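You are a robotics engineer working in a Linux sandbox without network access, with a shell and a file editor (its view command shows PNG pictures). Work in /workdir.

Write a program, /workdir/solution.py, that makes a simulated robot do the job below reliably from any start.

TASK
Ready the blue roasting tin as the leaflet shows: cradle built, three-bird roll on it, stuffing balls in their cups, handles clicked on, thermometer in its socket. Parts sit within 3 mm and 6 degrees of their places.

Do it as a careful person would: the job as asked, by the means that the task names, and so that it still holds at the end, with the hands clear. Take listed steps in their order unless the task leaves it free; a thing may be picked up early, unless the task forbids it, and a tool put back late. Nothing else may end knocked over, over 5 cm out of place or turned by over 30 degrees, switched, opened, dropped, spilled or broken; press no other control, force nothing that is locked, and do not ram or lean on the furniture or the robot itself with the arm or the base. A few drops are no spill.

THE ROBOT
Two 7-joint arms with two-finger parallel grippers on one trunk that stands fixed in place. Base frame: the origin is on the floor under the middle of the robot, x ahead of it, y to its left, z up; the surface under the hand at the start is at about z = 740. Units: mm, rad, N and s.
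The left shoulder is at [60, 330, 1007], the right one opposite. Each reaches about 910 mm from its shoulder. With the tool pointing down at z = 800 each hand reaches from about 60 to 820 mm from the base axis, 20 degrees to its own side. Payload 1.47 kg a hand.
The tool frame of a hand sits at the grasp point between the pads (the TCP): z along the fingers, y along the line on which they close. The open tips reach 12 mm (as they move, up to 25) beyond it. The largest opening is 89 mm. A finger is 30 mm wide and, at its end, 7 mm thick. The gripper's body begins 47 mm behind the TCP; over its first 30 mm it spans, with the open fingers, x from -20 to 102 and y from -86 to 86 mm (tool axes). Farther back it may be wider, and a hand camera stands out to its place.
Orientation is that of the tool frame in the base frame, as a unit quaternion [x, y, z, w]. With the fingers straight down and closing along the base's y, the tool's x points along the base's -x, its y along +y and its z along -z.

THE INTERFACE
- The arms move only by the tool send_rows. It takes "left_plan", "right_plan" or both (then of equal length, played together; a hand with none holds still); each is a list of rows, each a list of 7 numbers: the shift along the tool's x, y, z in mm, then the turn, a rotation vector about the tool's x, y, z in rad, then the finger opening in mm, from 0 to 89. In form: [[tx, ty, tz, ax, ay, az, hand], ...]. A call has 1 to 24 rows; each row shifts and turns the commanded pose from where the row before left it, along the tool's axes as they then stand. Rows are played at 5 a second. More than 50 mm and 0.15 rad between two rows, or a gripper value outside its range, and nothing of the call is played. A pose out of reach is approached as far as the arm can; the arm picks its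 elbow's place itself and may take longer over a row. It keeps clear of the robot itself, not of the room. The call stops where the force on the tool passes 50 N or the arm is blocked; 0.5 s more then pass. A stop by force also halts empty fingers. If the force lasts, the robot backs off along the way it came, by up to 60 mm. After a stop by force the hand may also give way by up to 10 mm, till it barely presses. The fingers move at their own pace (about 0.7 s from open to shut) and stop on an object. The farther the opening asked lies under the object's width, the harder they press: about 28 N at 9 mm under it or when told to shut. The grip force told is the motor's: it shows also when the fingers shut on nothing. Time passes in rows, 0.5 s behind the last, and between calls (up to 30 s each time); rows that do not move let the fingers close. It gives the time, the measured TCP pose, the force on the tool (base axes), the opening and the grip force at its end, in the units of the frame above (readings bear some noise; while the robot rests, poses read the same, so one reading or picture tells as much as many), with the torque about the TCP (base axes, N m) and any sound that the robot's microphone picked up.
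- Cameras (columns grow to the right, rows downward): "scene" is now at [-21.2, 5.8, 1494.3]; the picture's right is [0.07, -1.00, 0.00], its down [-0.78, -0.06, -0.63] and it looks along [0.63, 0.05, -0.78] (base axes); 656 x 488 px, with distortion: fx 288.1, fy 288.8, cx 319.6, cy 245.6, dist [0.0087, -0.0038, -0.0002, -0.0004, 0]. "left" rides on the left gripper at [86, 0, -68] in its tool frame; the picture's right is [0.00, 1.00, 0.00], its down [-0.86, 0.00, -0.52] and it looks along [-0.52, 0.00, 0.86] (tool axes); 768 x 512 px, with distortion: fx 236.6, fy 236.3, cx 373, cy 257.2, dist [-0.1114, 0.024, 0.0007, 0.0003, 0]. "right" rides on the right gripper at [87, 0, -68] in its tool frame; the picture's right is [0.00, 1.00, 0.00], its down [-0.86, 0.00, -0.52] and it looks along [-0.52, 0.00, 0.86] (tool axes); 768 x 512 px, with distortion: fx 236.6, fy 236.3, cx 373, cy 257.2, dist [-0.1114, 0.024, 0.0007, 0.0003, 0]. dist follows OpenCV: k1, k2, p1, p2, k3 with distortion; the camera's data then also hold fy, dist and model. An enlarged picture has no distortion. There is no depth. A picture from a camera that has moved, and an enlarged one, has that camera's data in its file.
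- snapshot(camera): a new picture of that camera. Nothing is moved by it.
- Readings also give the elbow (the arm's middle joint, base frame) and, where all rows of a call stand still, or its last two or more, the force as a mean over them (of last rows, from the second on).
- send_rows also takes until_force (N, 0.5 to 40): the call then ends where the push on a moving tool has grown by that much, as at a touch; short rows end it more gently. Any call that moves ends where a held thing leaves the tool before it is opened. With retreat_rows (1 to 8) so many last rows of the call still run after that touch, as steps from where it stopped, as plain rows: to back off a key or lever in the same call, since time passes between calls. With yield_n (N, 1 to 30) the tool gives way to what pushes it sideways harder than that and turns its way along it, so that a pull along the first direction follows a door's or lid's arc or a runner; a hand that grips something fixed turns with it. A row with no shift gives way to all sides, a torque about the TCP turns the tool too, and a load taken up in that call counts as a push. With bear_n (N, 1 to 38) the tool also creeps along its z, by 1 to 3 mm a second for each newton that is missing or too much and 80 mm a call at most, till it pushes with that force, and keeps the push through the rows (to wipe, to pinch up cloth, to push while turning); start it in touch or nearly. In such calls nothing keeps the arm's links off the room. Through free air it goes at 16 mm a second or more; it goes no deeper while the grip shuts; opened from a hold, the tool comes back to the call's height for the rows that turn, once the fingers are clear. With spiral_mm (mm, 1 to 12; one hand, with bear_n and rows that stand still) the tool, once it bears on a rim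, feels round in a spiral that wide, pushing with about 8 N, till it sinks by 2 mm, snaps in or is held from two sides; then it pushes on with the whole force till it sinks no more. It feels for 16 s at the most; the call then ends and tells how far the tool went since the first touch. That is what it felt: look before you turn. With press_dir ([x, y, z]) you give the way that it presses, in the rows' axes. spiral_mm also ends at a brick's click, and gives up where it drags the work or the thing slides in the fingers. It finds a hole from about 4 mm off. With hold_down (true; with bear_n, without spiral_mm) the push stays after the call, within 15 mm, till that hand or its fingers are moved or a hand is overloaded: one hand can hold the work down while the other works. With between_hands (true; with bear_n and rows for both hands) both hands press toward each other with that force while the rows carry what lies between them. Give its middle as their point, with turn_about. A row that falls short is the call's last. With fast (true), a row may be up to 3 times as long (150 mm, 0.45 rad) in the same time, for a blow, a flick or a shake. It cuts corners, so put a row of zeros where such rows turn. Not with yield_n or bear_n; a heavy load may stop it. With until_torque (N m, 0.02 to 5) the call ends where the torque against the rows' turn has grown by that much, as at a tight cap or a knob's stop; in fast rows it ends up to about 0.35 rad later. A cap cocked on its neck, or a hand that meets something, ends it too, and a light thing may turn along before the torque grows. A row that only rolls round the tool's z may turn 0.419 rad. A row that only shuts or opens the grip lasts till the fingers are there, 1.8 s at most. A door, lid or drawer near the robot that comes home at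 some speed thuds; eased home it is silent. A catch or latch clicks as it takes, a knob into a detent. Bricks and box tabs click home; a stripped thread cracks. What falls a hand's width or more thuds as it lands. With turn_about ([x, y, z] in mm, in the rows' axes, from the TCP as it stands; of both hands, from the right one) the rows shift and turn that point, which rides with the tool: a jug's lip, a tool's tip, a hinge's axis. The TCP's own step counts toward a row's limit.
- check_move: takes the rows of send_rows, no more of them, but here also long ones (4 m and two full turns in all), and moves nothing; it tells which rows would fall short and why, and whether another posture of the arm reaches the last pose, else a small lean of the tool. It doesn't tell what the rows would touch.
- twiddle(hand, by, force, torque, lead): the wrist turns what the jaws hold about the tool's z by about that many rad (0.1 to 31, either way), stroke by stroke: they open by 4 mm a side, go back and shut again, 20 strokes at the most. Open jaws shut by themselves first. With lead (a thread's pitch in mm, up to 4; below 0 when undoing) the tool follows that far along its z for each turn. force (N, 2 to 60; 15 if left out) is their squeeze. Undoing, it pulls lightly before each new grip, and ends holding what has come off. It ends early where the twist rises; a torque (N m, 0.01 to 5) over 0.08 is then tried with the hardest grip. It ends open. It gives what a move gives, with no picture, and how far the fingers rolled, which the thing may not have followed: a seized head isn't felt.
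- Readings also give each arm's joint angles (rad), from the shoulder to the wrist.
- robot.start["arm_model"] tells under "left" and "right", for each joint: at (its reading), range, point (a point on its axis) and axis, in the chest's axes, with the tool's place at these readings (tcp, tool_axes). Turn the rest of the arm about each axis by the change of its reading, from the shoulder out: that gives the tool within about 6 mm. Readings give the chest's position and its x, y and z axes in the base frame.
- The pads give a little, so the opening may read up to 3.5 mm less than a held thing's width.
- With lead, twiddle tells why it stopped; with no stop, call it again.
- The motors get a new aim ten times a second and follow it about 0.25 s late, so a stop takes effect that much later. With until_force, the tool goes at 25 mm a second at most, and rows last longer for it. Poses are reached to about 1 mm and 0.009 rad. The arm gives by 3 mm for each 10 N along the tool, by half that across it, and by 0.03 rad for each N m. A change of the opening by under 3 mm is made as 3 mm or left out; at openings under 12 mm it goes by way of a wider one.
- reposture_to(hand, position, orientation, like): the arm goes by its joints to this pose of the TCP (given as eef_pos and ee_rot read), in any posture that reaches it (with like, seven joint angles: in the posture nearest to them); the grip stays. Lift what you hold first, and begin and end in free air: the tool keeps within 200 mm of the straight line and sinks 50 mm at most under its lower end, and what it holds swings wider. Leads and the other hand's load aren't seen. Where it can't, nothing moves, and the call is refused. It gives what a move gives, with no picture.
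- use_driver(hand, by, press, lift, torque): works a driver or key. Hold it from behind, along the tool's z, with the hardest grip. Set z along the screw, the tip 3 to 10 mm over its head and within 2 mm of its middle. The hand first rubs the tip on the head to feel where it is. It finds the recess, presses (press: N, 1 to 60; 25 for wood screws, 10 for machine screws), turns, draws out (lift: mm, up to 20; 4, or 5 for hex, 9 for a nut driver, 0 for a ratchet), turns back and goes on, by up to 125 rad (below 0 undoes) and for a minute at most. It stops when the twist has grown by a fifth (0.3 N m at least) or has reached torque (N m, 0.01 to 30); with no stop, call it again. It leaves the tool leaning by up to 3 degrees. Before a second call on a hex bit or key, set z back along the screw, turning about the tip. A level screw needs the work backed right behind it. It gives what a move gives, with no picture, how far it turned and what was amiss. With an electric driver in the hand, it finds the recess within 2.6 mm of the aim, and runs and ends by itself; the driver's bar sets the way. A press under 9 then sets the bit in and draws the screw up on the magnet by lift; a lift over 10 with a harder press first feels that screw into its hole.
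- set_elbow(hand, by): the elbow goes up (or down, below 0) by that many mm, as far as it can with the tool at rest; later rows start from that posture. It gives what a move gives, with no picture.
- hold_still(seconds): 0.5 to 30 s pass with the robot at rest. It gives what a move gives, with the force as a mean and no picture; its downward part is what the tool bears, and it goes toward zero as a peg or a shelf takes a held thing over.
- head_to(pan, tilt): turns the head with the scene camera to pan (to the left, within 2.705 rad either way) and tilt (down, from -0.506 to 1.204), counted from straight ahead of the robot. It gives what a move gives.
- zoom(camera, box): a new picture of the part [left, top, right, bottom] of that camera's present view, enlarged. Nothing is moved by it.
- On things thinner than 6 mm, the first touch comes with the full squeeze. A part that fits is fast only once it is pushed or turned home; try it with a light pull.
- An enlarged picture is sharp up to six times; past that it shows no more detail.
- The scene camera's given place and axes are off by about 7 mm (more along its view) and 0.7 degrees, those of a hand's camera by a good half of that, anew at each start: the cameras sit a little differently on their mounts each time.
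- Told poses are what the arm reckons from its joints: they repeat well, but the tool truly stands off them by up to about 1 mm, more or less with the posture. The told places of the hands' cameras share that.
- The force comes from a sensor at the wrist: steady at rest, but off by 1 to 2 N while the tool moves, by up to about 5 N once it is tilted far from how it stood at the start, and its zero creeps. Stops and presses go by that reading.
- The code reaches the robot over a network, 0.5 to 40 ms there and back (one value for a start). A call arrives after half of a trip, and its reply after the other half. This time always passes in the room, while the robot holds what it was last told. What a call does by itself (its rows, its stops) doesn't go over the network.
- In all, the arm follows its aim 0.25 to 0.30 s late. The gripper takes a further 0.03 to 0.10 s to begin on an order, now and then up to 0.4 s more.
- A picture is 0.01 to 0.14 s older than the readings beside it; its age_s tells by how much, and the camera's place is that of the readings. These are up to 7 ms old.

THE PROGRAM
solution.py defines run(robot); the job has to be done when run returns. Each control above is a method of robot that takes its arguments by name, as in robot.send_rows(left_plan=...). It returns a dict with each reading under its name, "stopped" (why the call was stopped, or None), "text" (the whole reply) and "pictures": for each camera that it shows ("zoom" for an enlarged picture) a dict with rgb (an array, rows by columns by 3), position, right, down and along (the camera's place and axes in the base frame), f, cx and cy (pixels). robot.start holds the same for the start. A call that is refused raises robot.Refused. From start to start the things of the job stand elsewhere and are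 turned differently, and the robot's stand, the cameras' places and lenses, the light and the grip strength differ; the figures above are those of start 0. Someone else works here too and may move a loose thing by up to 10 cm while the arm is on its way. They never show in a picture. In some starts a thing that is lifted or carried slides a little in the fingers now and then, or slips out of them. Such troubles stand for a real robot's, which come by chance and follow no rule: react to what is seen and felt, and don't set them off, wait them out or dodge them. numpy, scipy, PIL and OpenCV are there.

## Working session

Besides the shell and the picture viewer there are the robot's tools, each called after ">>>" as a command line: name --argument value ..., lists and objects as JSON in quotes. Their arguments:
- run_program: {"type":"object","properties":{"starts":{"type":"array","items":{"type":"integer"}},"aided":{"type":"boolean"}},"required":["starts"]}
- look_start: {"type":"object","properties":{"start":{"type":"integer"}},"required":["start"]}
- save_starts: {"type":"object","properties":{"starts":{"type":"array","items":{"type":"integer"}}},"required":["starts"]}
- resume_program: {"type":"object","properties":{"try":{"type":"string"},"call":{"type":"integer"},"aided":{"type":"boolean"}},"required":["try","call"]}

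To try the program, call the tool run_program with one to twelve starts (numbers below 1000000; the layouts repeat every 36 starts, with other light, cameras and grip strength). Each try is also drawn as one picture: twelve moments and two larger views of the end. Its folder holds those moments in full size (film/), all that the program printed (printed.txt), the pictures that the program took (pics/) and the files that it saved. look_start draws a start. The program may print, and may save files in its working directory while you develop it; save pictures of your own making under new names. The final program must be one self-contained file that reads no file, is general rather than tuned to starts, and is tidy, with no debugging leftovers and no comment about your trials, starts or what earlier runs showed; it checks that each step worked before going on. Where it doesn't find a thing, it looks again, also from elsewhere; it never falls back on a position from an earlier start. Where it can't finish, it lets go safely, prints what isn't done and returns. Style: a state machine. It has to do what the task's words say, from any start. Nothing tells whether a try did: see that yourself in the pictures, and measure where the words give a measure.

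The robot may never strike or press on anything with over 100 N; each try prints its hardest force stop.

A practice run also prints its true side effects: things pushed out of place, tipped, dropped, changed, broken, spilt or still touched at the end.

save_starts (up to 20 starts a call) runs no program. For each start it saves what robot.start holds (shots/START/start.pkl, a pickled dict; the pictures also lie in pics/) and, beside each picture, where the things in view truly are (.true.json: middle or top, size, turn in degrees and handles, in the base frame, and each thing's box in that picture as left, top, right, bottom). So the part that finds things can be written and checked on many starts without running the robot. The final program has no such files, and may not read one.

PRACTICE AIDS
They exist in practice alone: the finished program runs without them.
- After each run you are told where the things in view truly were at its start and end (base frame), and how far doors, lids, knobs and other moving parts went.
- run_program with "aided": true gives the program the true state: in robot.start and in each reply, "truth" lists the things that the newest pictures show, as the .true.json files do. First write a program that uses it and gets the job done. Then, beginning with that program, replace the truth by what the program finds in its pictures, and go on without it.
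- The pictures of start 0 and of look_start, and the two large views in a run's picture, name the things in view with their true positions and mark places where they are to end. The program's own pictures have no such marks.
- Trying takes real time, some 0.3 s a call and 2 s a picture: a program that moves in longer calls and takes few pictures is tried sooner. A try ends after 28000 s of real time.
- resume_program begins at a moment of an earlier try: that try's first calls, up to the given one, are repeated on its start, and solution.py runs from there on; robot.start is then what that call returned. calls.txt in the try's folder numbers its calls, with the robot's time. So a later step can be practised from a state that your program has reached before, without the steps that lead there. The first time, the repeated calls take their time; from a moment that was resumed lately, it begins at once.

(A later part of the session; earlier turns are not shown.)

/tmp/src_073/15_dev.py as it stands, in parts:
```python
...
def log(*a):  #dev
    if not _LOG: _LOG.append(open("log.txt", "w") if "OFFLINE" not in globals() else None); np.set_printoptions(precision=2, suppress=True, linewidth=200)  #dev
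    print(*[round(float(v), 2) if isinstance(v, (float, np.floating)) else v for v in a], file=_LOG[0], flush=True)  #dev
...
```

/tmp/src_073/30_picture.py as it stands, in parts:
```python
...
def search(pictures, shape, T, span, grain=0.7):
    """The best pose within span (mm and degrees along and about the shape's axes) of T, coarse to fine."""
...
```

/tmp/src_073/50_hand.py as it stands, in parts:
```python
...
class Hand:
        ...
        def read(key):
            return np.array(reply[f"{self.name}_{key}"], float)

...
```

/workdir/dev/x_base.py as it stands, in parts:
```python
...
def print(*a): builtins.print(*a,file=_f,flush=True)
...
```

>>> run_program --starts '[2,4,5,8,12,13,15,20,22,28,33,34]'

```text
start 2: the program ran to its end; ended at 144 s after 91 calls; force stops 0; side effects: roast roll broken; picture: runs/074_start2/film.png
truly, at the start (base frame, mm): blue roasting tin middle [565.0, 60.0, 758.0], turned -90.0 degrees; cradle frame middle [505.0, 301.0, 791.0], turned -86.0 degrees; cradle frame middle [509.0, 253.0, 791.0], turned -86.0 degrees; cradle rod middle [611.0, 355.0, 759.0], turned -85.0 degrees; cradle rod middle [643.0, 358.0, 759.0], turned -85.0 degrees; cradle rod middle [675.0, 361.0, 759.0], turned -85.0 degrees; cradle rod middle [707.0, 363.0, 759.0], turned -85.0 degrees; cradle rod middle [739.0, 366.0, 759.0], turned -85.0 degrees; three-bird roll middle [629.0, -240.0, 772.0], turned -90.0 degrees; stuffing ball middle [370.0, 68.0, 755.0], turned -7.0 degrees; stuffing ball middle [732.0, -185.0, 755.0], turned 10.0 degrees; stuffing ball middle [539.0, -215.0, 759.0], turned 94.0 degrees; stuffing ball middle [397.0, -317.0, 755.0], turned 36.0 degrees; stuffing ball middle [496.0, -306.0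, 759.0], turned 38.0 degrees; stuffing ball middle [313.0, -100.0, 755.0], turned 112.0 degrees; stuffing ball middle [750.0, -302.0, 755.0], turned 52.0 degrees
truly, at the end (base frame, mm): blue roasting tin middle [565.0, 60.0, 758.0], turned -90.0 degrees; cradle frame middle [505.0, 301.0, 791.0], turned -86.0 degrees; cradle frame middle [509.0, 253.0, 791.0], turned -86.0 degrees; cradle rod middle [611.0, 355.0, 759.0], turned -85.0 degrees; cradle rod middle [643.0, 358.0, 759.0], turned -85.0 degrees; cradle rod middle [675.0, 361.0, 759.0], turned -85.0 degrees; cradle rod middle [707.0, 363.0, 759.0], turned -85.0 degrees; cradle rod middle [739.0, 366.0, 759.0], turned -85.0 degrees; three-bird roll middle [630.0, -241.0, 772.0], turned -90.0 degrees; stuffing ball middle [370.0, 68.0, 755.0], turned -7.0 degrees; stuffing ball middle [732.0, -185.0, 755.0], turned 10.0 degrees; stuffing ball middle [539.0, -215.0, 759.0], turned 94.0 degrees; stuffing ball middle [397.0, -317.0, 755.0], turned 36.0 degrees; stuffing ball middle [496.0, -306.0, 759.0], turned 38.0 degrees; stuffing ball middle [313.0, -100.0, 755.0], turned 112.0 degrees; stuffing ball middle [750.0, -302.0, 755.0], turned 52.0 degrees
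7 trials deep DENTED

start 4: the program ran to its end; ended at 471 s after 344 calls; force stops 0; side effects: none; picture: runs/074_start4/film.png
truly, at the start (base frame, mm): blue roasting tin middle [565.0, 60.0, 758.0], turned -90.0 degrees; cradle frame middle [457.0, 315.0, 791.0], turned -81.0 degrees; cradle frame middle [465.0, 268.0, 791.0], turned -81.0 degrees; cradle rod middle [614.0, 342.0, 759.0], turned -91.0 degrees; cradle rod middle [646.0, 341.0, 759.0], turned -91.0 degrees; cradle rod middle [678.0, 340.0, 759.0], turned -91.0 degrees; cradle rod middle [710.0, 339.0, 759.0], turned -91.0 degrees; cradle rod middle [742.0, 339.0, 759.0], turned -91.0 degrees; three-bird roll middle [629.0, -240.0, 772.0], turned -90.0 degrees; stuffing ball middle [810.0, -200.0, 755.0], turned -102.0 degrees; stuffing ball middle [557.0, -267.0, 759.0], turned 166.0 degrees; stuffing ball middle [755.0, -225.0, 755.0], turned 174.0 degrees; stuffing ball middle [304.0, -179.0, 755.0], turned -61.0 degrees; stuffing ball middle [364.0, -35.0, 755.0], turned -128.0 degrees; stuffing ball middle [332.0, -279.0, 755.0], turned 176.0 degrees; stuffing ball middle [470.0, -338.0, 760.0], turned -66.0 degrees
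truly, at the end (base frame, mm): blue roasting tin middle [565.0, 60.0, 758.0], turned -90.0 degrees; cradle frame middle [457.0, 315.0, 791.0], turned -81.0 degrees; cradle frame middle [465.0, 268.0, 791.0], turned -81.0 degrees; cradle rod middle [614.0, 342.0, 759.0], turned -91.0 degrees; cradle rod middle [646.0, 341.0, 759.0], turned -91.0 degrees; cradle rod middle [678.0, 340.0, 759.0], turned -91.0 degrees; cradle rod middle [710.0, 339.0, 759.0], turned -91.0 degrees; cradle rod middle [742.0, 339.0, 759.0], turned -91.0 degrees; three-bird roll middle [645.0, -244.0, 772.0], turned -90.0 degrees; stuffing ball middle [810.0, -200.0, 755.0], turned -102.0 degrees; stuffing ball middle [557.0, -267.0, 759.0], turned 166.0 degrees; stuffing ball middle [755.0, -225.0, 755.0], turned 174.0 degrees; stuffing ball middle [304.0, -179.0, 755.0], turned -61.0 degrees; stuffing ball middle [364.0, -35.0, 755.0], turned -128.0 degrees; stuffing ball middle [332.0, -279.0, 755.0], turned 176.0 degrees; stuffing ball middle [470.0, -338.0, 759.0], turned -66.0 degrees
42 trials old depth C d7 t20 48.0/6.9 47.6/6.5 47.2/6.4 47.6/6.2 Fz 0.0

start 5: the program ran to its end; ended at 144 s after 85 calls; force stops 0; side effects: roast roll broken; picture: runs/074_start5/film.png
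truly, at the start (base frame, mm): blue roasting tin middle [543.0, 64.0, 758.0], turned 90.0 degrees; cradle frame middle [503.0, 317.0, 791.0], turned -102.0 degrees; cradle frame middle [493.0, 270.0, 791.0], turned -102.0 degrees; cradle rod middle [607.0, 359.0, 759.0], turned -92.0 degrees; cradle rod middle [639.0, 358.0, 759.0], turned -92.0 degrees; cradle rod middle [671.0, 357.0, 759.0], turned -92.0 degrees; cradle rod middle [703.0, 355.0, 759.0], turned -92.0 degrees; cradle rod middle [735.0, 354.0, 759.0], turned -92.0 degrees; three-bird roll middle [633.0, -245.0, 772.0], turned -90.0 degrees; stuffing ball middle [336.0, -100.0, 755.0], turned -93.0 degrees; stuffing ball middle [342.0, -353.0, 755.0], turned -7.0 degrees; stuffing ball middle [515.0, -219.0, 759.0], turned -60.0 degrees; stuffing ball middle [474.0, -338.0, 759.0], turned 148.0 degrees; stuffing ball middle [383.0, -157.0, 755.0], turned 25.0 degrees; stuffing ball middle [310.0, -196.0, 755.0], turned 88.0 degrees; stuffing ball middle [773.0, -190.0, 755.0], turned 161.0 degrees
truly, at the end (base frame, mm): blue roasting tin middle [543.0, 64.0, 758.0], turned 90.0 degrees; cradle frame middle [503.0, 317.0, 791.0], turned -102.0 degrees; cradle frame middle [493.0, 270.0, 791.0], turned -102.0 degrees; cradle rod middle [607.0, 359.0, 759.0], turned -92.0 degrees; cradle rod middle [639.0, 358.0, 759.0], turned -92.0 degrees; cradle rod middle [671.0, 357.0, 759.0], turned -92.0 degrees; cradle rod middle [703.0, 355.0, 759.0], turned -92.0 degrees; cradle rod middle [735.0, 354.0, 759.0], turned -92.0 degrees; three-bird roll middle [634.0, -245.0, 772.0], turned -90.0 degrees; stuffing ball middle [336.0, -100.0, 755.0], turned -93.0 degrees; stuffing ball middle [342.0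, -353.0, 755.0], turned -7.0 degrees; stuffing ball middle [516.0, -219.0, 759.0], turned -60.0 degrees; stuffing ball middle [474.0, -338.0, 759.0], turned 148.0 degrees; stuffing ball middle [383.0, -157.0, 755.0], turned 25.0 degrees; stuffing ball middle [310.0, -196.0, 755.0], turned 88.0 degrees; stuffing ball middle [773.0, -190.0, 755.0], turned 161.0 degrees
6 trials deep DENTED

start 8: the program ran to its end; ended at 470 s after 344 calls; force stops 0; side effects: none; picture: runs/074_start8/film.png
truly, at the start (base frame, mm): blue roasting tin middle [615.0, 60.0, 758.0], turned -90.0 degrees; cradle frame middle [530.0, 301.0, 791.0], turned -86.0 degrees; cradle frame middle [534.0, 253.0, 791.0], turned -86.0 degrees; cradle rod middle [646.0, 387.0, 759.0], turned -79.0 degrees; cradle rod middle [678.0, 393.0, 759.0], turned -79.0 degrees; cradle rod middle [709.0, 399.0, 759.0], turned -79.0 degrees; cradle rod middle [741.0, 405.0, 759.0], turned -79.0 degrees; cradle rod middle [772.0, 411.0, 759.0], turned -79.0 degrees; three-bird roll middle [679.0, -240.0, 772.0], turned -90.0 degrees; stuffing ball middle [472.0, -202.0, 755.0], turned 134.0 degrees; stuffing ball middle [819.0, -177.0, 755.0], turned -91.0 degrees; stuffing ball middle [605.0, -318.0, 759.0], turned -26.0 degrees; stuffing ball middle [785.0, -127.0, 755.0], turned -171.0 degrees; stuffing ball middle [472.0, -142.0, 755.0], turned 50.0 degrees; stuffing ball middle [610.0, -184.0, 759.0], turned 138.0 degrees; stuffing ball middle [359.0, -144.0, 755.0], turned 31.0 degrees
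truly, at the end (base frame, mm): blue roasting tin middle [615.0, 60.0, 758.0], turned -90.0 degrees; cradle frame middle [530.0, 301.0, 791.0], turned -86.0 degrees; cradle frame middle [534.0, 253.0, 791.0], turned -86.0 degrees; cradle rod middle [646.0, 387.0, 759.0], turned -79.0 degrees; cradle rod middle [678.0, 393.0, 759.0], turned -79.0 degrees; cradle rod middle [709.0, 399.0, 759.0], turned -79.0 degrees; cradle rod middle [741.0, 405.0, 759.0], turned -79.0 degrees; cradle rod middle [772.0, 411.0, 759.0], turned -79.0 degrees; three-bird roll middle [680.0, -235.0, 772.0], turned -89.0 degrees; stuffing ball middle [472.0, -202.0, 755.0], turned 134.0 degrees; stuffing ball middle [819.0, -177.0, 755.0], turned -91.0 degrees; stuffing ball middle [605.0, -318.0, 759.0], turned -26.0 degrees; stuffing ball middle [785.0, -127.0, 755.0], turned -171.0 degrees; stuffing ball middle [472.0, -142.0, 755.0], turned 50.0 degrees; stuffing ball middle [610.0, -184.0, 759.0], turned 138.0 degrees; stuffing ball middle [359.0, -144.0, 755.0], turned 31.0 degrees
42 trials deep C d14 t0 47.1/5.1 46.7/4.8 46.7/4.1 46.7/4.2 Fz -1.4

start 12: the program ran to its end; ended at 475 s after 343 calls; force stops 0; side effects: none; picture: runs/074_start12/film.png
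truly, at the start (base frame, mm): blue roasting tin middle [565.0, 60.0, 758.0], turned -90.0 degrees; cradle frame middle [499.0, 305.0, 791.0], turned -76.0 degrees; cradle frame middle [510.0, 259.0, 791.0], turned -76.0 degrees; cradle rod middle [608.0, 389.0, 759.0], turned -98.0 degrees; cradle rod middle [640.0, 385.0, 759.0], turned -98.0 degrees; cradle rod middle [672.0, 380.0, 759.0], turned -98.0 degrees; cradle rod middle [703.0, 376.0, 759.0], turned -98.0 degrees; cradle rod middle [735.0, 371.0, 759.0], turned -98.0 degrees; three-bird roll middle [629.0, -240.0, 772.0], turned -90.0 degrees; stuffing ball middle [736.0, -144.0, 755.0], turned 82.0 degrees; stuffing ball middle [732.0, -214.0, 755.0], turned 58.0 degrees; stuffing ball middle [482.0, -314.0, 759.0], turned 108.0 degrees; stuffing ball middle [338.0, -50.0, 755.0], turned 91.0 degrees; stuffing ball middle [380.0, -370.0, 755.0], turned 115.0 degrees; stuffing ball middle [343.0, -142.0, 755.0], turned 49.0 degrees; stuffing ball middle [470.0, -219.0, 760.0], turned -32.0 degrees
truly, at the end (base frame, mm): blue roasting tin middle [565.0, 60.0, 758.0], turned -90.0 degrees; cradle frame middle [499.0, 305.0, 791.0], turned -76.0 degrees; cradle frame middle [510.0, 259.0, 791.0], turned -76.0 degrees; cradle rod middle [608.0, 389.0, 759.0], turned -98.0 degrees; cradle rod middle [640.0, 385.0, 759.0], turned -98.0 degrees; cradle rod middle [672.0, 380.0, 759.0], turned -98.0 degrees; cradle rod middle [703.0, 376.0, 759.0], turned -98.0 degrees; cradle rod middle [735.0, 371.0, 759.0], turned -98.0 degrees; three-bird roll middle [655.0, -238.0, 771.0], turned -90.0 degrees; stuffing ball middle [736.0, -144.0, 755.0], turned 82.0 degrees; stuffing ball middle [732.0, -214.0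, 755.0], turned 58.0 degrees; stuffing ball middle [482.0, -314.0, 759.0], turned 108.0 degrees; stuffing ball middle [338.0, -50.0, 755.0], turned 91.0 degrees; stuffing ball middle [380.0, -370.0, 755.0], turned 115.0 degrees; stuffing ball middle [343.0, -142.0, 755.0], turned 49.0 degrees; stuffing ball middle [470.0, -219.0, 759.0], turned -32.0 degrees
42 trials old depth A d9 t20 47.2/5.9 46.8/6.1 46.8/5.5 46.8/6.4 Fz 0.6

start 13: the program ran to its end; ended at 122 s after 72 calls; force stops 0; side effects: none; picture: runs/074_start13/film.png
truly, at the start (base frame, mm): blue roasting tin middle [565.0, 60.0, 758.0], turned -90.0 degrees; cradle frame middle [458.0, 300.0, 791.0], turned -83.0 degrees; cradle frame middle [463.0, 253.0, 791.0], turned -83.0 degrees; cradle rod middle [616.0, 357.0, 759.0], turned -86.0 degrees; cradle rod middle [648.0, 360.0, 759.0], turned -86.0 degrees; cradle rod middle [680.0, 362.0, 759.0], turned -86.0 degrees; cradle rod middle [712.0, 365.0, 759.0], turned -86.0 degrees; cradle rod middle [744.0, 367.0, 759.0], turned -86.0 degrees; three-bird roll middle [629.0, -240.0, 772.0], turned -90.0 degrees; stuffing ball middle [337.0, 23.0, 755.0], turned -23.0 degrees; stuffing ball middle [331.0, -167.0, 755.0], turned -143.0 degrees; stuffing ball middle [764.0, -179.0, 755.0], turned -116.0 degrees; stuffing ball middle [321.0, -324.0, 755.0], turned -126.0 degrees; stuffing ball middle [513.0, -319.0, 759.0], turned -97.0 degrees; stuffing ball middle [405.0, -7.0, 755.0], turned 62.0 degrees; stuffing ball middle [719.0, -269.0, 755.0], turned -25.0 degrees
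truly, at the end (base frame, mm): blue roasting tin middle [565.0, 60.0, 758.0], turned -90.0 degrees; cradle frame middle [458.0, 300.0, 791.0], turned -83.0 degrees; cradle frame middle [463.0, 253.0, 791.0], turned -83.0 degrees; cradle rod middle [616.0, 357.0, 759.0], turned -86.0 degrees; cradle rod middle [648.0, 360.0, 759.0], turned -86.0 degrees; cradle rod middle [680.0, 362.0, 759.0], turned -86.0 degrees; cradle rod middle [712.0, 365.0, 759.0], turned -86.0 degrees; cradle rod middle [744.0, 367.0, 759.0], turned -86.0 degrees; three-bird roll middle [629.0, -240.0, 772.0], turned -89.0 degrees; stuffing ball middle [337.0, 23.0, 755.0], turned -23.0 degrees; stuffing ball middle [331.0, -167.0, 755.0], turned -143.0 degrees; stuffing ball middle [764.0, -179.0, 755.0], turned -116.0 degrees; stuffing ball middle [321.0, -324.0, 755.0], turned -126.0 degrees; stuffing ball middle [513.0, -319.0, 759.0], turned -97.0 degrees; stuffing ball middle [405.0, -7.0, 755.0], turned 62.0 degrees; stuffing ball middle [719.0, -269.0, 755.0], turned -25.0 degrees
4 trials deep DENTED

start 15: the program ran to its end; ended at 346 s after 247 calls; force stops 0; side effects: roast roll broken; picture: runs/074_start15/film.png
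truly, at the start (base frame, mm): blue roasting tin middle [565.0, 110.0, 758.0], turned -90.0 degrees; cradle frame middle [419.0, 368.0, 791.0], turned -87.0 degrees; cradle frame middle [422.0, 320.0, 791.0], turned -87.0 degrees; cradle rod middle [611.0, 389.0, 759.0], turned -92.0 degrees; cradle rod middle [643.0, 388.0, 759.0], turned -92.0 degrees; cradle rod middle [675.0, 387.0, 759.0], turned -92.0 degrees; cradle rod middle [707.0, 386.0, 759.0], turned -92.0 degrees; cradle rod middle [739.0, 385.0, 759.0], turned -92.0 degrees; three-bird roll middle [629.0, -190.0, 772.0], turned -90.0 degrees; stuffing ball middle [414.0, 125.0, 755.0], turned -110.0 degrees; stuffing ball middle [513.0, -99.0, 759.0], turned -82.0 degrees; stuffing ball middle [492.0, -267.0, 759.0], turned -5.0 degrees; stuffing ball middle [360.0, -186.0, 755.0], turned 137.0 degrees; stuffing ball middle [384.0, -11.0, 755.0], turned 30.0 degrees; stuffing ball middle [774.0, -144.0, 755.0], turned -53.0 degrees; stuffing ball middle [393.0, -119.0, 755.0], turned 93.0 degrees
truly, at the end (base frame, mm): blue roasting tin middle [565.0, 110.0, 758.0], turned -90.0 degrees; cradle frame middle [419.0, 368.0, 791.0], turned -87.0 degrees; cradle frame middle [422.0, 320.0, 791.0], turned -87.0 degrees; cradle rod middle [611.0, 389.0, 759.0], turned -92.0 degrees; cradle rod middle [643.0, 388.0, 759.0], turned -92.0 degrees; cradle rod middle [675.0, 387.0, 759.0], turned -92.0 degrees; cradle rod middle [707.0, 386.0, 759.0], turned -92.0 degrees; cradle rod middle [739.0, 385.0, 759.0], turned -92.0 degrees; three-bird roll middle [638.0, -187.0, 772.0], turned -90.0 degrees; stuffing ball middle [414.0, 125.0, 755.0], turned -110.0 degrees; stuffing ball middle [513.0,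 -99.0, 759.0], turned -82.0 degrees; stuffing ball middle [492.0, -267.0, 759.0], turned -5.0 degrees; stuffing ball middle [360.0, -186.0, 755.0], turned 137.0 degrees; stuffing ball middle [384.0, -11.0, 755.0], turned 30.0 degrees; stuffing ball middle [774.0, -144.0, 755.0], turned -53.0 degrees; stuffing ball middle [393.0, -119.0, 755.0], turned 93.0 degrees
29 trials old depth DENTED

start 20: the program ran to its end; ended at 471 s after 343 calls; force stops 0; side effects: none; picture: runs/074_start20/film.png
truly, at the start (base frame, mm): blue roasting tin middle [565.0, 60.0, 758.0], turned -90.0 degrees; cradle frame middle [519.0, 365.0, 791.0], turned -86.0 degrees; cradle frame middle [523.0, 318.0, 791.0], turned -86.0 degrees; cradle rod middle [623.0, 336.0, 759.0], turned -91.0 degrees; cradle rod middle [655.0, 335.0, 759.0], turned -91.0 degrees; cradle rod middle [687.0, 334.0, 759.0], turned -91.0 degrees; cradle rod middle [719.0, 334.0, 759.0], turned -91.0 degrees; cradle rod middle [751.0, 333.0, 759.0], turned -91.0 degrees; three-bird roll middle [630.0, -250.0, 772.0], turned -93.0 degrees; stuffing ball middle [380.0, -124.0, 755.0], turned -29.0 degrees; stuffing ball middle [351.0, -295.0, 755.0], turned 150.0 degrees; stuffing ball middle [496.0, -214.0, 759.0], turned -85.0 degrees; stuffing ball middle [491.0, -324.0, 759.0], turned -132.0 degrees; stuffing ball middle [400.0, 79.0, 755.0], turned -160.0 degrees; stuffing ball middle [571.0, -152.0, 759.0], turned 85.0 degrees; stuffing ball middle [728.0, -114.0, 755.0], turned -95.0 degrees
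truly, at the end (base frame, mm): blue roasting tin middle [565.0, 60.0, 758.0], turned -90.0 degrees; cradle frame middle [519.0, 365.0, 791.0], turned -86.0 degrees; cradle frame middle [523.0, 318.0, 791.0], turned -86.0 degrees; cradle rod middle [623.0, 336.0, 759.0], turned -91.0 degrees; cradle rod middle [655.0, 335.0, 759.0], turned -91.0 degrees; cradle rod middle [687.0, 334.0, 759.0], turned -91.0 degrees; cradle rod middle [719.0, 334.0, 759.0], turned -91.0 degrees; cradle rod middle [751.0, 333.0, 759.0], turned -91.0 degrees; three-bird roll middle [632.0, -248.0, 772.0], turned -92.0 degrees; stuffing ball middle [380.0, -124.0, 755.0], turned -29.0 degrees; stuffing ball middle [351.0, -295.0, 755.0], turned 150.0 degrees; stuffing ball middle [496.0, -214.0, 759.0], turned -85.0 degrees; stuffing ball middle [491.0, -324.0, 759.0], turned -132.0 degrees; stuffing ball middle [400.0, 79.0, 755.0], turned -160.0 degrees; stuffing ball middle [571.0, -152.0, 759.0], turned 85.0 degrees; stuffing ball middle [728.0, -114.0, 755.0], turned -95.0 degrees
42 trials deep B d14 t0 46.7/5.2 46.7/5.2 46.4/5.4 46.7/5.4 Fz -0.7

start 22: the program crashed; ended at 356 s after 260 calls; force stops 0; side effects: none; picture: runs/074_start22/film.png
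truly, at the start (base frame, mm): blue roasting tin middle [565.0, 110.0, 758.0], turned -90.0 degrees; cradle frame middle [516.0, 359.0, 791.0], turned -102.0 degrees; cradle frame middle [506.0, 312.0, 791.0], turned -102.0 degrees; cradle rod middle [610.0, 405.0, 759.0], turned -85.0 degrees; cradle rod middle [642.0, 408.0, 759.0], turned -85.0 degrees; cradle rod middle [674.0, 411.0, 759.0], turned -85.0 degrees; cradle rod middle [706.0, 414.0, 759.0], turned -85.0 degrees; cradle rod middle [738.0, 417.0, 759.0], turned -85.0 degrees; three-bird roll middle [629.0, -190.0, 772.0], turned -90.0 degrees; stuffing ball middle [409.0, 48.0, 755.0], turned -147.0 degrees; stuffing ball middle [718.0, -129.0, 755.0], turned 97.0 degrees; stuffing ball middle [555.0, -183.0, 759.0], turned -128.0 degrees; stuffing ball middle [290.0, -182.0, 755.0], turned 170.0 degrees; stuffing ball middle [350.0, -150.0, 755.0], turned -52.0 degrees; stuffing ball middle [757.0, -110.0, 755.0], turned -18.0 degrees; stuffing ball middle [711.0, -232.0, 755.0], turned -169.0 degrees
truly, at the end (base frame, mm): blue roasting tin middle [565.0, 110.0, 758.0], turned -90.0 degrees; cradle frame middle [516.0, 359.0, 791.0], turned -102.0 degrees; cradle frame middle [506.0, 312.0, 791.0], turned -102.0 degrees; cradle rod middle [610.0, 405.0, 759.0], turned -85.0 degrees; cradle rod middle [642.0, 408.0, 759.0], turned -85.0 degrees; cradle rod middle [674.0, 411.0, 759.0], turned -85.0 degrees; cradle rod middle [706.0, 414.0, 759.0], turned -85.0 degrees; cradle rod middle [738.0, 417.0, 759.0], turned -85.0 degrees; three-bird roll middle [645.0, -195.0, 772.0], turned -88.0 degrees; stuffing ball middle [409.0, 48.0, 755.0], turned -147.0 degrees; stuffing ball middle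 [718.0, -129.0, 755.0], turned 97.0 degrees; stuffing ball middle [555.0, -183.0, 759.0], turned -128.0 degrees; stuffing ball middle [290.0, -182.0, 755.0], turned 170.0 degrees; stuffing ball middle [350.0, -150.0, 755.0], turned -52.0 degrees; stuffing ball middle [757.0, -110.0, 755.0], turned -18.0 degrees; stuffing ball middle [711.0, -232.0, 755.0], turned -169.0 degrees
Traceback (most recent call last):
  File "solution.py", line 2559, in run
    if not sight(tilt): print("lost"); break
           ~~~~~^^^^^^
  File "solution.py", line 2552, in sight
    pictures = job.look(round_about(thing, 22), job.beside(hover, (0, 45, 0)), hover)
  File "solution.py", line 2054, in look
    self.travel(T)
    ~~~~~~~~~~~^^^
  File "solution.py", line 2030, in travel
    raise Setback("there is no clear way for the arm")
<run_path>.Setback: there is no clear way for the arm

start 28: the program ran to its end; ended at 459 s after 343 calls; force stops 0; side effects: none; picture: runs/074_start28/film.png
truly, at the start (base frame, mm): blue roasting tin middle [565.0, 60.0, 758.0], turned -90.0 degrees; cradle frame middle [491.0, 327.0, 791.0], turned -86.0 degrees; cradle frame middle [494.0, 279.0, 791.0], turned -86.0 degrees; cradle rod middle [583.0, 401.0, 759.0], turned -92.0 degrees; cradle rod middle [615.0, 400.0, 759.0], turned -92.0 degrees; cradle rod middle [647.0, 399.0, 759.0], turned -92.0 degrees; cradle rod middle [679.0, 398.0, 759.0], turned -92.0 degrees; cradle rod middle [711.0, 397.0, 759.0], turned -92.0 degrees; three-bird roll middle [629.0, -240.0, 772.0], turned -90.0 degrees; stuffing ball middle [357.0, 58.0, 755.0], turned 99.0 degrees; stuffing ball middle [389.0, -259.0, 755.0], turned -179.0 degrees; stuffing ball middle [744.0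, -186.0, 755.0], turned 129.0 degrees; stuffing ball middle [531.0, -312.0, 759.0], turned 111.0 degrees; stuffing ball middle [364.0, -328.0, 755.0], turned 35.0 degrees; stuffing ball middle [823.0, -153.0, 755.0], turned 0.0 degrees; stuffing ball middle [338.0, -111.0, 755.0], turned 157.0 degrees
truly, at the end (base frame, mm): blue roasting tin middle [565.0, 60.0, 758.0], turned -90.0 degrees; cradle frame middle [491.0, 327.0, 791.0], turned -86.0 degrees; cradle frame middle [494.0, 279.0, 791.0], turned -86.0 degrees; cradle rod middle [583.0, 401.0, 759.0], turned -92.0 degrees; cradle rod middle [615.0, 400.0, 759.0], turned -92.0 degrees; cradle rod middle [647.0, 399.0, 759.0], turned -92.0 degrees; cradle rod middle [679.0, 398.0, 759.0], turned -92.0 degrees; cradle rod middle [711.0, 397.0, 759.0], turned -92.0 degrees; three-bird roll middle [657.0, -241.0, 772.0], turned -92.0 degrees; stuffing ball middle [357.0, 58.0, 755.0], turned 99.0 degrees; stuffing ball middle [389.0, -259.0, 755.0], turned -179.0 degrees; stuffing ball middle [744.0, -186.0, 755.0], turned 129.0 degrees; stuffing ball middle [531.0, -312.0, 759.0], turned 111.0 degrees; stuffing ball middle [364.0, -328.0, 755.0], turned 35.0 degrees; stuffing ball middle [823.0, -153.0, 755.0], turned 0.0 degrees; stuffing ball middle [338.0, -111.0, 755.0], turned 157.0 degrees
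42 trials old depth C d7 t20 47.5/6.8 46.8/6.3 46.8/5.7 46.8/5.8 Fz 1.4

start 33: the program crashed; ended at 202 s after 134 calls; force stops 0; side effects: none; picture: runs/074_start33/film.png
truly, at the start (base frame, mm): blue roasting tin middle [565.0, 110.0, 758.0], turned -90.0 degrees; cradle frame middle [358.0, 228.0, 791.0], turned -79.0 degrees; cradle frame middle [368.0, 181.0, 791.0], turned -79.0 degrees; cradle rod middle [603.0, 410.0, 759.0], turned -85.0 degrees; cradle rod middle [634.0, 413.0, 759.0], turned -85.0 degrees; cradle rod middle [666.0, 415.0, 759.0], turned -85.0 degrees; cradle rod middle [698.0, 418.0, 759.0], turned -85.0 degrees; cradle rod middle [730.0, 421.0, 759.0], turned -85.0 degrees; three-bird roll middle [629.0, -190.0, 772.0], turned -90.0 degrees; stuffing ball middle [351.0, -3.0, 755.0], turned 107.0 degrees; stuffing ball middle [726.0, -259.0, 755.0], turned 42.0 degrees; stuffing ball middle [489.0, -187.0, 759.0], turned 87.0 degrees; stuffing ball middle [522.0, -90.0, 760.0], turned -59.0 degrees; stuffing ball middle [365.0, -208.0, 755.0], turned -156.0 degrees; stuffing ball middle [717.0, -101.0, 755.0], turned 84.0 degrees; stuffing ball middle [489.0, -237.0, 759.0], turned 80.0 degrees
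truly, at the end (base frame, mm): blue roasting tin middle [565.0, 110.0, 758.0], turned -90.0 degrees; cradle frame middle [358.0, 228.0, 791.0], turned -79.0 degrees; cradle frame middle [368.0, 181.0, 791.0], turned -79.0 degrees; cradle rod middle [603.0, 410.0, 759.0], turned -85.0 degrees; cradle rod middle [634.0, 413.0, 759.0], turned -85.0 degrees; cradle rod middle [666.0, 415.0, 759.0], turned -85.0 degrees; cradle rod middle [698.0, 418.0, 759.0], turned -85.0 degrees; cradle rod middle [730.0, 421.0, 759.0], turned -85.0 degrees; three-bird roll middle [655.0, -190.0, 771.0], turned -88.0 degrees; stuffing ball middle [351.0, -3.0, 755.0], turned 107.0 degrees; stuffing ball middle [726.0, -259.0, 755.0], turned 42.0 degrees; stuffing ball middle [489.0, -187.0, 759.0], turned 87.0 degrees; stuffing ball middle [522.0, -90.0, 759.0], turned -59.0 degrees; stuffing ball middle [365.0, -208.0, 755.0], turned -156.0 degrees; stuffing ball middle [717.0, -101.0, 755.0], turned 84.0 degrees; stuffing ball middle [489.0, -237.0, 759.0], turned 80.0 degrees
Traceback (most recent call last):
  File "solution.py", line 2559, in run
    if not sight(tilt): print("lost"); break
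           ~~~~~^^^^^^
  File "solution.py", line 2552, in sight
    pictures = job.look(round_about(thing, 22), job.beside(hover, (0, 45, 0)), hover)
  File "solution.py", line 2054, in look
    self.travel(T)
    ~~~~~~~~~~~^^^
  File "solution.py", line 2030, in travel
    raise Setback("there is no clear way for the arm")
<run_path>.Setback: there is no clear way for the arm

start 34: the program crashed; ended at 75 s after 48 calls; force stops 0; side effects: none; picture: runs/074_start34/film.png
truly, at the start (base frame, mm): blue roasting tin middle [516.0, 86.0, 758.0], turned 4.0 degrees; cradle frame middle [474.0, 315.0, 791.0], turned -97.0 degrees; cradle frame middle [468.0, 268.0, 791.0], turned -97.0 degrees; cradle rod middle [652.0, 427.0, 759.0], turned -93.0 degrees; cradle rod middle [684.0, 426.0, 759.0], turned -93.0 degrees; cradle rod middle [716.0, 424.0, 759.0], turned -93.0 degrees; cradle rod middle [747.0, 423.0, 759.0], turned -93.0 degrees; cradle rod middle [779.0, 421.0, 759.0], turned -93.0 degrees; three-bird roll middle [679.0, -190.0, 772.0], turned -90.0 degrees; stuffing ball middle [407.0, -133.0, 755.0], turned 46.0 degrees; stuffing ball middle [419.0, -244.0, 755.0], turned -66.0 degrees; stuffing ball middle [715.0, 186.0, 755.0], turned -132.0 degrees; stuffing ball middle [597.0, -235.0, 759.0], turned 19.0 degrees; stuffing ball middle [850.0, -158.0, 755.0], turned 98.0 degrees; stuffing ball middle [713.0, 60.0, 755.0], turned -75.0 degrees; stuffing ball middle [827.0, -230.0, 755.0], turned -82.0 degrees
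truly, at the end (base frame, mm): blue roasting tin middle [516.0, 86.0, 758.0], turned 4.0 degrees; cradle frame middle [474.0, 315.0, 791.0], turned -97.0 degrees; cradle frame middle [468.0, 268.0, 791.0], turned -97.0 degrees; cradle rod middle [652.0, 427.0, 759.0], turned -93.0 degrees; cradle rod middle [684.0, 426.0, 759.0], turned -93.0 degrees; cradle rod middle [716.0, 424.0, 759.0], turned -93.0 degrees; cradle rod middle [747.0, 423.0, 759.0], turned -93.0 degrees; cradle rod middle [779.0, 421.0, 759.0], turned -93.0 degrees; three-bird roll middle [679.0, -190.0, 772.0], turned -90.0 degrees; stuffing ball middle [407.0, -133.0, 755.0], turned 46.0 degrees; stuffing ball middle [419.0, -244.0, 755.0], turned -66.0 degrees; stuffing ball middle [715.0, 186.0, 755.0], turned -132.0 degrees; stuffing ball middle [597.0, -235.0, 759.0], turned 19.0 degrees; stuffing ball middle [850.0, -158.0, 755.0], turned 98.0 degrees; stuffing ball middle [713.0, 60.0, 755.0], turned -75.0 degrees; stuffing ball middle [827.0, -230.0, 755.0], turned -82.0 degrees
Traceback (most recent call last):
  File "solution.py", line 2543, in run
    thing = next(t for t in world.loose if t.kind is ROLL)
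StopIteration
```

```bash
cd /workdir && python3 - <<'EOF'
import glob,re,collections,numpy as np
st=collections.defaultdict(list)
for f in sorted(glob.glob('runs/074_*/trials.txt')):
    L=[l for l in open(f).read().split('\n') if l and l!='DENTED']
    print('==',f.split('/')[1],len(L))
    for i,l in enumerate(L):
        p=l.split(); r=[(float(a),float(b),'!' in x) for x in p[3:7] for a,b in [x.rstrip('!').split('/')]]
        ev=any(g<45.9 or f_<3.6 or f_>8.6 or s for g,f_,s in r)
        st[tuple(p[:3])].append((ev,r[1][1],r[2][1],float(p[-1]),r[1][0]))
        if ev: print('   ',i,l)
for k in sorted(st):
    a=np.array(st[k],float); print(k,len(a),'events',int(a[:,0].sum()),'F %.1f up %.1f Fz %.1f gap %.1f'%tuple(np.median(a[:,1:],0)))
EOF
grep -n "^roll" runs/074_start34/log.txt
```

```text
== 074_start12 42
== 074_start13 3
    0 B d14 t0 46.1/1.2 46.3/4.7! 45.6/2.9 46.1/3.4 Fz 1.7
    1 C d14 t0 46.3/4.6 46.1/3.1 46.1/3.1 46.1/2.9 Fz 0.2
    2 C d14 t0 46.3/3.9 46.3/3.4 46.3/3.4 46.3/3.7 Fz -0.2
== 074_start15 28
    6 C d7 t0 48.1/6.6 47.2/5.3 49.6/10.1 48.1/8.9 Fz 0.0
    24 B d7 t0 41.6/14.7 48.7/5.7! 45.6/2.5! 46.4/5.0 Fz -0.1
    25 A d9 t0 46.8/3.6 47.2/4.5 46.4/2.8 47.7/6.5 Fz 1.0
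    26 B d7 t0 46.4/4.2! 46.4/3.9 46.0/1.8! 47.2/6.1 Fz 1.7
    27 A d7 t0 46.4/3.2 47.2/3.7 46.0/2.3 47.2/4.6 Fz 0.1
== 074_start2 6
    3 B d14 t0 46.3/4.5! 46.3/4.8 46.3/4.7 46.3/4.8 Fz -0.1
    4 B d14 t0 45.2/0.3 46.0/3.6! 46.0/3.7 46.0/3.3! Fz -0.1
    5 B d14 t0 45.2/3.8 45.2/3.5 45.2/3.5! 45.2/3.9 Fz -0.3
== 074_start20 42
== 074_start28 42
== 074_start4 42
== 074_start5 5
    0 B d14 t0 47.2/0.5 48.5/7.8! 45.2/3.5! 46.0/5.8 Fz 0.1
    1 C d14 t0 46.0/3.2 45.5/2.2 46.0/3.1 46.5/5.0 Fz -0.3
    2 B d14 t0 46.0/6.4! 45.2/5.6! 45.2/2.7! 46.0/5.0 Fz -0.2
    3 B d14 t0 43.5/3.9 43.5/3.9 43.5/3.7! 44.0/4.6 Fz -1.4
    4 C d14 t0 45.5/2.5 45.5/1.5 46.0/3.4 45.5/4.3! Fz -2.3
== 074_start8 42
('A', 'd7', 't0') 8 events 1 F 5.5 up 4.9 Fz 2.4 gap 47.0
('A', 'd7', 't20') 17 events 0 F 6.7 up 5.4 Fz 1.4 gap 47.5
('A', 'd9', 't0') 9 events 1 F 5.4 up 4.6 Fz 2.0 gap 47.2
('A', 'd9', 't20') 17 events 0 F 6.1 up 5.4 Fz 1.6 gap 47.6
('B', 'd14', 't0') 48 events 7 F 5.5 up 5.2 Fz -0.6 gap 46.7
('B', 'd7', 't0') 8 events 2 F 5.9 up 5.2 Fz -0.2 gap 46.6
('B', 'd7', 't20') 13 events 0 F 5.8 up 5.5 Fz -0.5 gap 46.8
('B', 'd9', 't0') 4 events 0 F 5.6 up 5.5 Fz -0.3 gap 46.6
('B', 'd9', 't20') 21 events 0 F 6.0 up 5.7 Fz -0.4 gap 46.8
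('C', 'd14', 't0') 50 events 4 F 5.5 up 5.1 Fz 0.0 gap 46.7
('C', 'd7', 't0') 7 events 1 F 5.5 up 5.2 Fz 0.0 gap 46.8
('C', 'd7', 't20') 23 events 0 F 5.8 up 5.3 Fz 0.0 gap 47.2
('C', 'd9', 't0') 10 events 0 F 5.4 up 5.0 Fz 0.2 gap 47.0
('C', 'd9', 't20') 17 events 0 F 5.7 up 5.0 Fz 0.0 gap 47.2
91:roll meat [0.23]
```

```bash
cd /workdir && python3 - <<'EOF'
import glob,re,numpy as np
for f in sorted(glob.glob('runs/073_*/log.txt')+glob.glob('runs/064_*/log.txt')+glob.glob('runs/060_start35/log.txt')+glob.glob('runs/040_start[25]/log.txt')+glob.glob('runs/042_start1[35]/log.txt')+glob.glob('runs/042_start8/log.txt')+glob.glob('runs/053_start20/log.txt')):
    T=open(f).read(); o=[]
    for h in 'lr':
        a=np.array([(float(g),float(s)) for g,s in re.findall(r'\n +%s t .* gap (\S+) (\S+) q'%h,T)])
        sel=a[(a[:,0]<8)&(a[:,1]>15)]; o.append('%s %.1f'%(h,np.median(sel[:,1]) if len(sel) else 0))
    m=re.search(r'move (\w+) roll.*?\n(?:.*\n)*?  in hand \[(.*?)\]',T)
    tip=re.findall(r'mount (\w+) .* tip \[(.*?)\]',T)
    print(f.split('/')[1],*o,m and m.group(1),'in hand',m and m.group(2),'| tip',[t[1] for t in tip if m and t[0]==m.group(1)])
EOF
for s in 2 5 13 8 20 15 4 12 28; do echo s$s $(grep "mount right" runs/074_start$s/log.txt | sed 's/.*tip//') $(grep "fit roll" runs/074_start$s/log.txt | head -1 | cut -c1-70) $(head -3 runs/074_start$s/trials.txt | cut -d' ' -f4,5 | tr '\n' ' '); done
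```

```text
040_start2 l 27.6 r 0.0 right in hand -1.25  0.35  1.55 -0.24  0.83 -0.25 | tip ['-0.07  0.17 -0.12']
040_start5 l 25.5 r 0.0 right in hand -0.63 -0.14  1.81  0.    0.59 -0.19 | tip [' 0.11  0.08 -0.28']
042_start13 l 27.4 r 0.0 right in hand -1.32  0.2   1.56  0.25  1.08 -0.34 | tip ['-0.03  0.06 -0.14']
042_start15 l 23.6 r 0.0 right in hand -1.19 -0.06  0.23  0.   -0.08  0.07 | tip [' 0.41 -0.03 -0.2 ']
042_start8 l 27.5 r 0.0 right in hand -0.46  0.09  1.82  0.    1.02 -0.29 | tip ['-0.13 -0.08 -0.26']
053_start20 l 25.5 r 0.0 right in hand -0.66 -0.18  0.26  0.16  0.31  0.02 | tip ['-0.06  0.03 -0.91']
060_start35 l 27.6 r 0.0 left in hand -0.3   0.79  1.9  -0.34  1.11 -0.2  | tip [' 0.12 -0.06 -0.1 ']
064_start36 l 27.6 r 0.0 right in hand -1.2  -0.14  1.43  0.    0.26  0.16 | tip ['0.18 0.21 0.95']
064_start37 l 27.6 r 0.0 left in hand -1.39  0.79  2.41 -0.11  0.62 -0.12 | tip [' 0.24  0.01 -0.12']
064_start40 l 27.5 r 0.0 right in hand -1.11  0.25  2.53  0.    1.42 -0.25 | tip ['-0.1   0.03  0.08']
064_start49 l 27.6 r 0.0 right in hand -0.56  0.16  2.08 -0.08  0.14  0.04 | tip ['-0.25  0.31 -0.46']
064_start56 l 27.6 r 0.0 right in hand -0.94 -0.41  1.38 -0.22 -1.05  0.06 | tip [' 0.09  0.08 -0.44']
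064_start59 l 27.5 r 0.0 right in hand -0.67  0.44  2.05  0.16 -0.59 -0.07 | tip [' 0.12  0.17 -0.12']
064_start64 l 27.5 r 0.0 right in hand -0.98 -0.12  1.54 -0.16  0.65 -0.2  | tip ['0.12 0.08 0.09']
064_start69 l 21.7 r 0.0 right in hand -0.33  0.33  2.14  0.    1.07 -0.21 | tip [' 0.08 -0.08 -0.06']
064_start70 l 27.5 r 0.0 right in hand -0.1   0.27  0.67  0.08  0.92 -0.18 | tip [' 0.12  0.06 -0.3 ']
064_start71 l 27.7 r 0.0 left in hand -0.58  0.55  1.86 -0.41  0.6   0.25 | tip ['0.35 0.   0.01']
073_start107 l 24.6 r 0.0 left in hand -0.16  0.85  2.07  0.02  0.8   0.12 | tip [' 0.04 -0.22  0.31']
073_start108 l 27.5 r 0.0 right in hand -1.25  0.34  1.52 -0.    0.31  0.01 | tip [' 0.35 -0.04  0.22']
073_start110 l 27.2 r 0.0 right in hand -0.81  0.53  0.7  -0.24  0.15  0.09 | tip ['-0.04 -0.02 -0.57']
073_start112 l 27.6 r 0.0 right in hand -1.62 -0.43  1.41  0.08 -0.62 -0.02 | tip ['-0.1   0.18 -1.25']
073_start114 l 27.5 r 0.0 right in hand -0.91  0.31  1.83  0.1   1.17 -0.01 | tip [' 0.08 -0.22 -0.77']
073_start119 l 27.6 r 0.0 right in hand  0.43  0.23  1.27 -0.01 -0.2  -0.02 | tip [' 0.22  0.14 -0.54']
073_start121 l 27.6 r 0.0 right in hand -0.39  0.25  1.18  0.    1.15 -0.25 | tip ['-0.11 -0.19 -0.25']
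073_start127 l 24.7 r 0.0 left in hand  0.22  1.01  2.58 -0.35 -0.69  0.2  | tip [' 0.22 -0.17  1.18']
073_start131 l 27.6 r 0.0 right in hand -0.92  0.17  2.39 -0.25  0.91 -0.11 | tip ['0.01 0.05 0.27']
073_start136 l 27.6 r 0.0 right in hand -0.42  0.4   2.   -0.24  1.18 -0.1  | tip ['-0.12  0.17 -0.63']
073_start141 l 27.6 r 0.0 right in hand -0.51  0.17  1.57 -0.08  0.72 -0.17 | tip ['0.24 0.08 0.18']
073_start142 l 27.6 r 0.0 right in hand -0.48 -0.8   0.42 -0.32  0.21 -0.05 | tip [' 0.05  0.23 -0.05']
s2 [ 0. 0.12 -0.27] [0.78 0.78 0.78 0.68] fit roll (629.4 -239.1 772.7 yaw 90.0 z 0.000 0.019 1.000) moved [2. 47.3/5.8 46.3/5.6 46.3/5.8 46.3/5.7 46.8/5.0 46.3/5.7
s5 [ 0.07 0.02 -0.15] [0.78 0.81 0.79 0.76] fit roll (633.0 -244.6 772.2 yaw 89.8 z 0.000 0.008 1.000) moved [-0 47.2/0.5 48.5/7.8! 46.0/3.2 45.5/2.2 46.0/6.4! 45.2/5.6!
s13 [-0.02 0. -0.04] [0.74 0.79 0.79 0.71] fit roll (628.9 -240.0 771.0 yaw 90.4 z -0.000 0.024 1.000) moved [ 46.1/1.2 46.3/4.7! 46.3/4.6 46.1/3.1 46.3/3.9 46.3/3.4
s8 [ 0.01 -0.09 -0.22] [0.71 0.77 0.76 0.69] fit roll (679.3 -239.1 773.9 yaw 90.2 z -0.000 0.016 1.000) moved [0 46.7/5.7 46.7/5.6 46.7/5.7 46.7/6.1 47.1/5.6 46.7/5.9
s20 [-0.16 0.06 -0.93] [0.76 0.79 0.78 0.79] fit roll (630.2 -248.8 771.5 yaw 86.8 z 0.000 0.004 1.000) moved [ 0 47.1/5.9 47.1/4.9 47.1/5.2 46.7/4.9 46.7/6.2 46.4/5.6
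s15 [ 0.26 -0.21 -0.19] [0.71 0.74 0.75 0.77] fit roll (629.7 -188.2 772.9 yaw 90.3 z -0.000 0.015 1.000) moved [ 47.2/6.6 46.8/6.2 47.7/6.2 47.2/5.8 46.8/5.9 46.8/6.2
s4 [-0.08 -0. -0.18] [0.78 0.81 0.82 0.74] fit roll (629.5 -240.2 771.4 yaw 90.0 z 0.000 0.019 1.000) moved [3. 48.0/7.0 47.6/6.7 47.2/6.6 47.2/7.2 47.6/5.9 47.2/5.4
s12 [-0.29 0.21 -0.61] [0.76 0.8 0.78 0.73] fit roll (630.1 -238.4 772.0 yaw 90.3 z -0.000 0.019 1.000) moved [- 46.8/6.4 46.8/6.3 47.2/4.8 47.2/4.8 47.6/6.4 47.6/6.2
s28 [-0.51 0.2 -0.3 ] [0.75 0.81 0.77 0.74] fit roll (629.9 -240.2 772.0 yaw 89.8 z 0.000 0.017 1.000) moved [ 1 47.5/7.6 47.5/6.9 47.5/7.1 47.5/6.4 46.8/5.6 46.8/6.0
```

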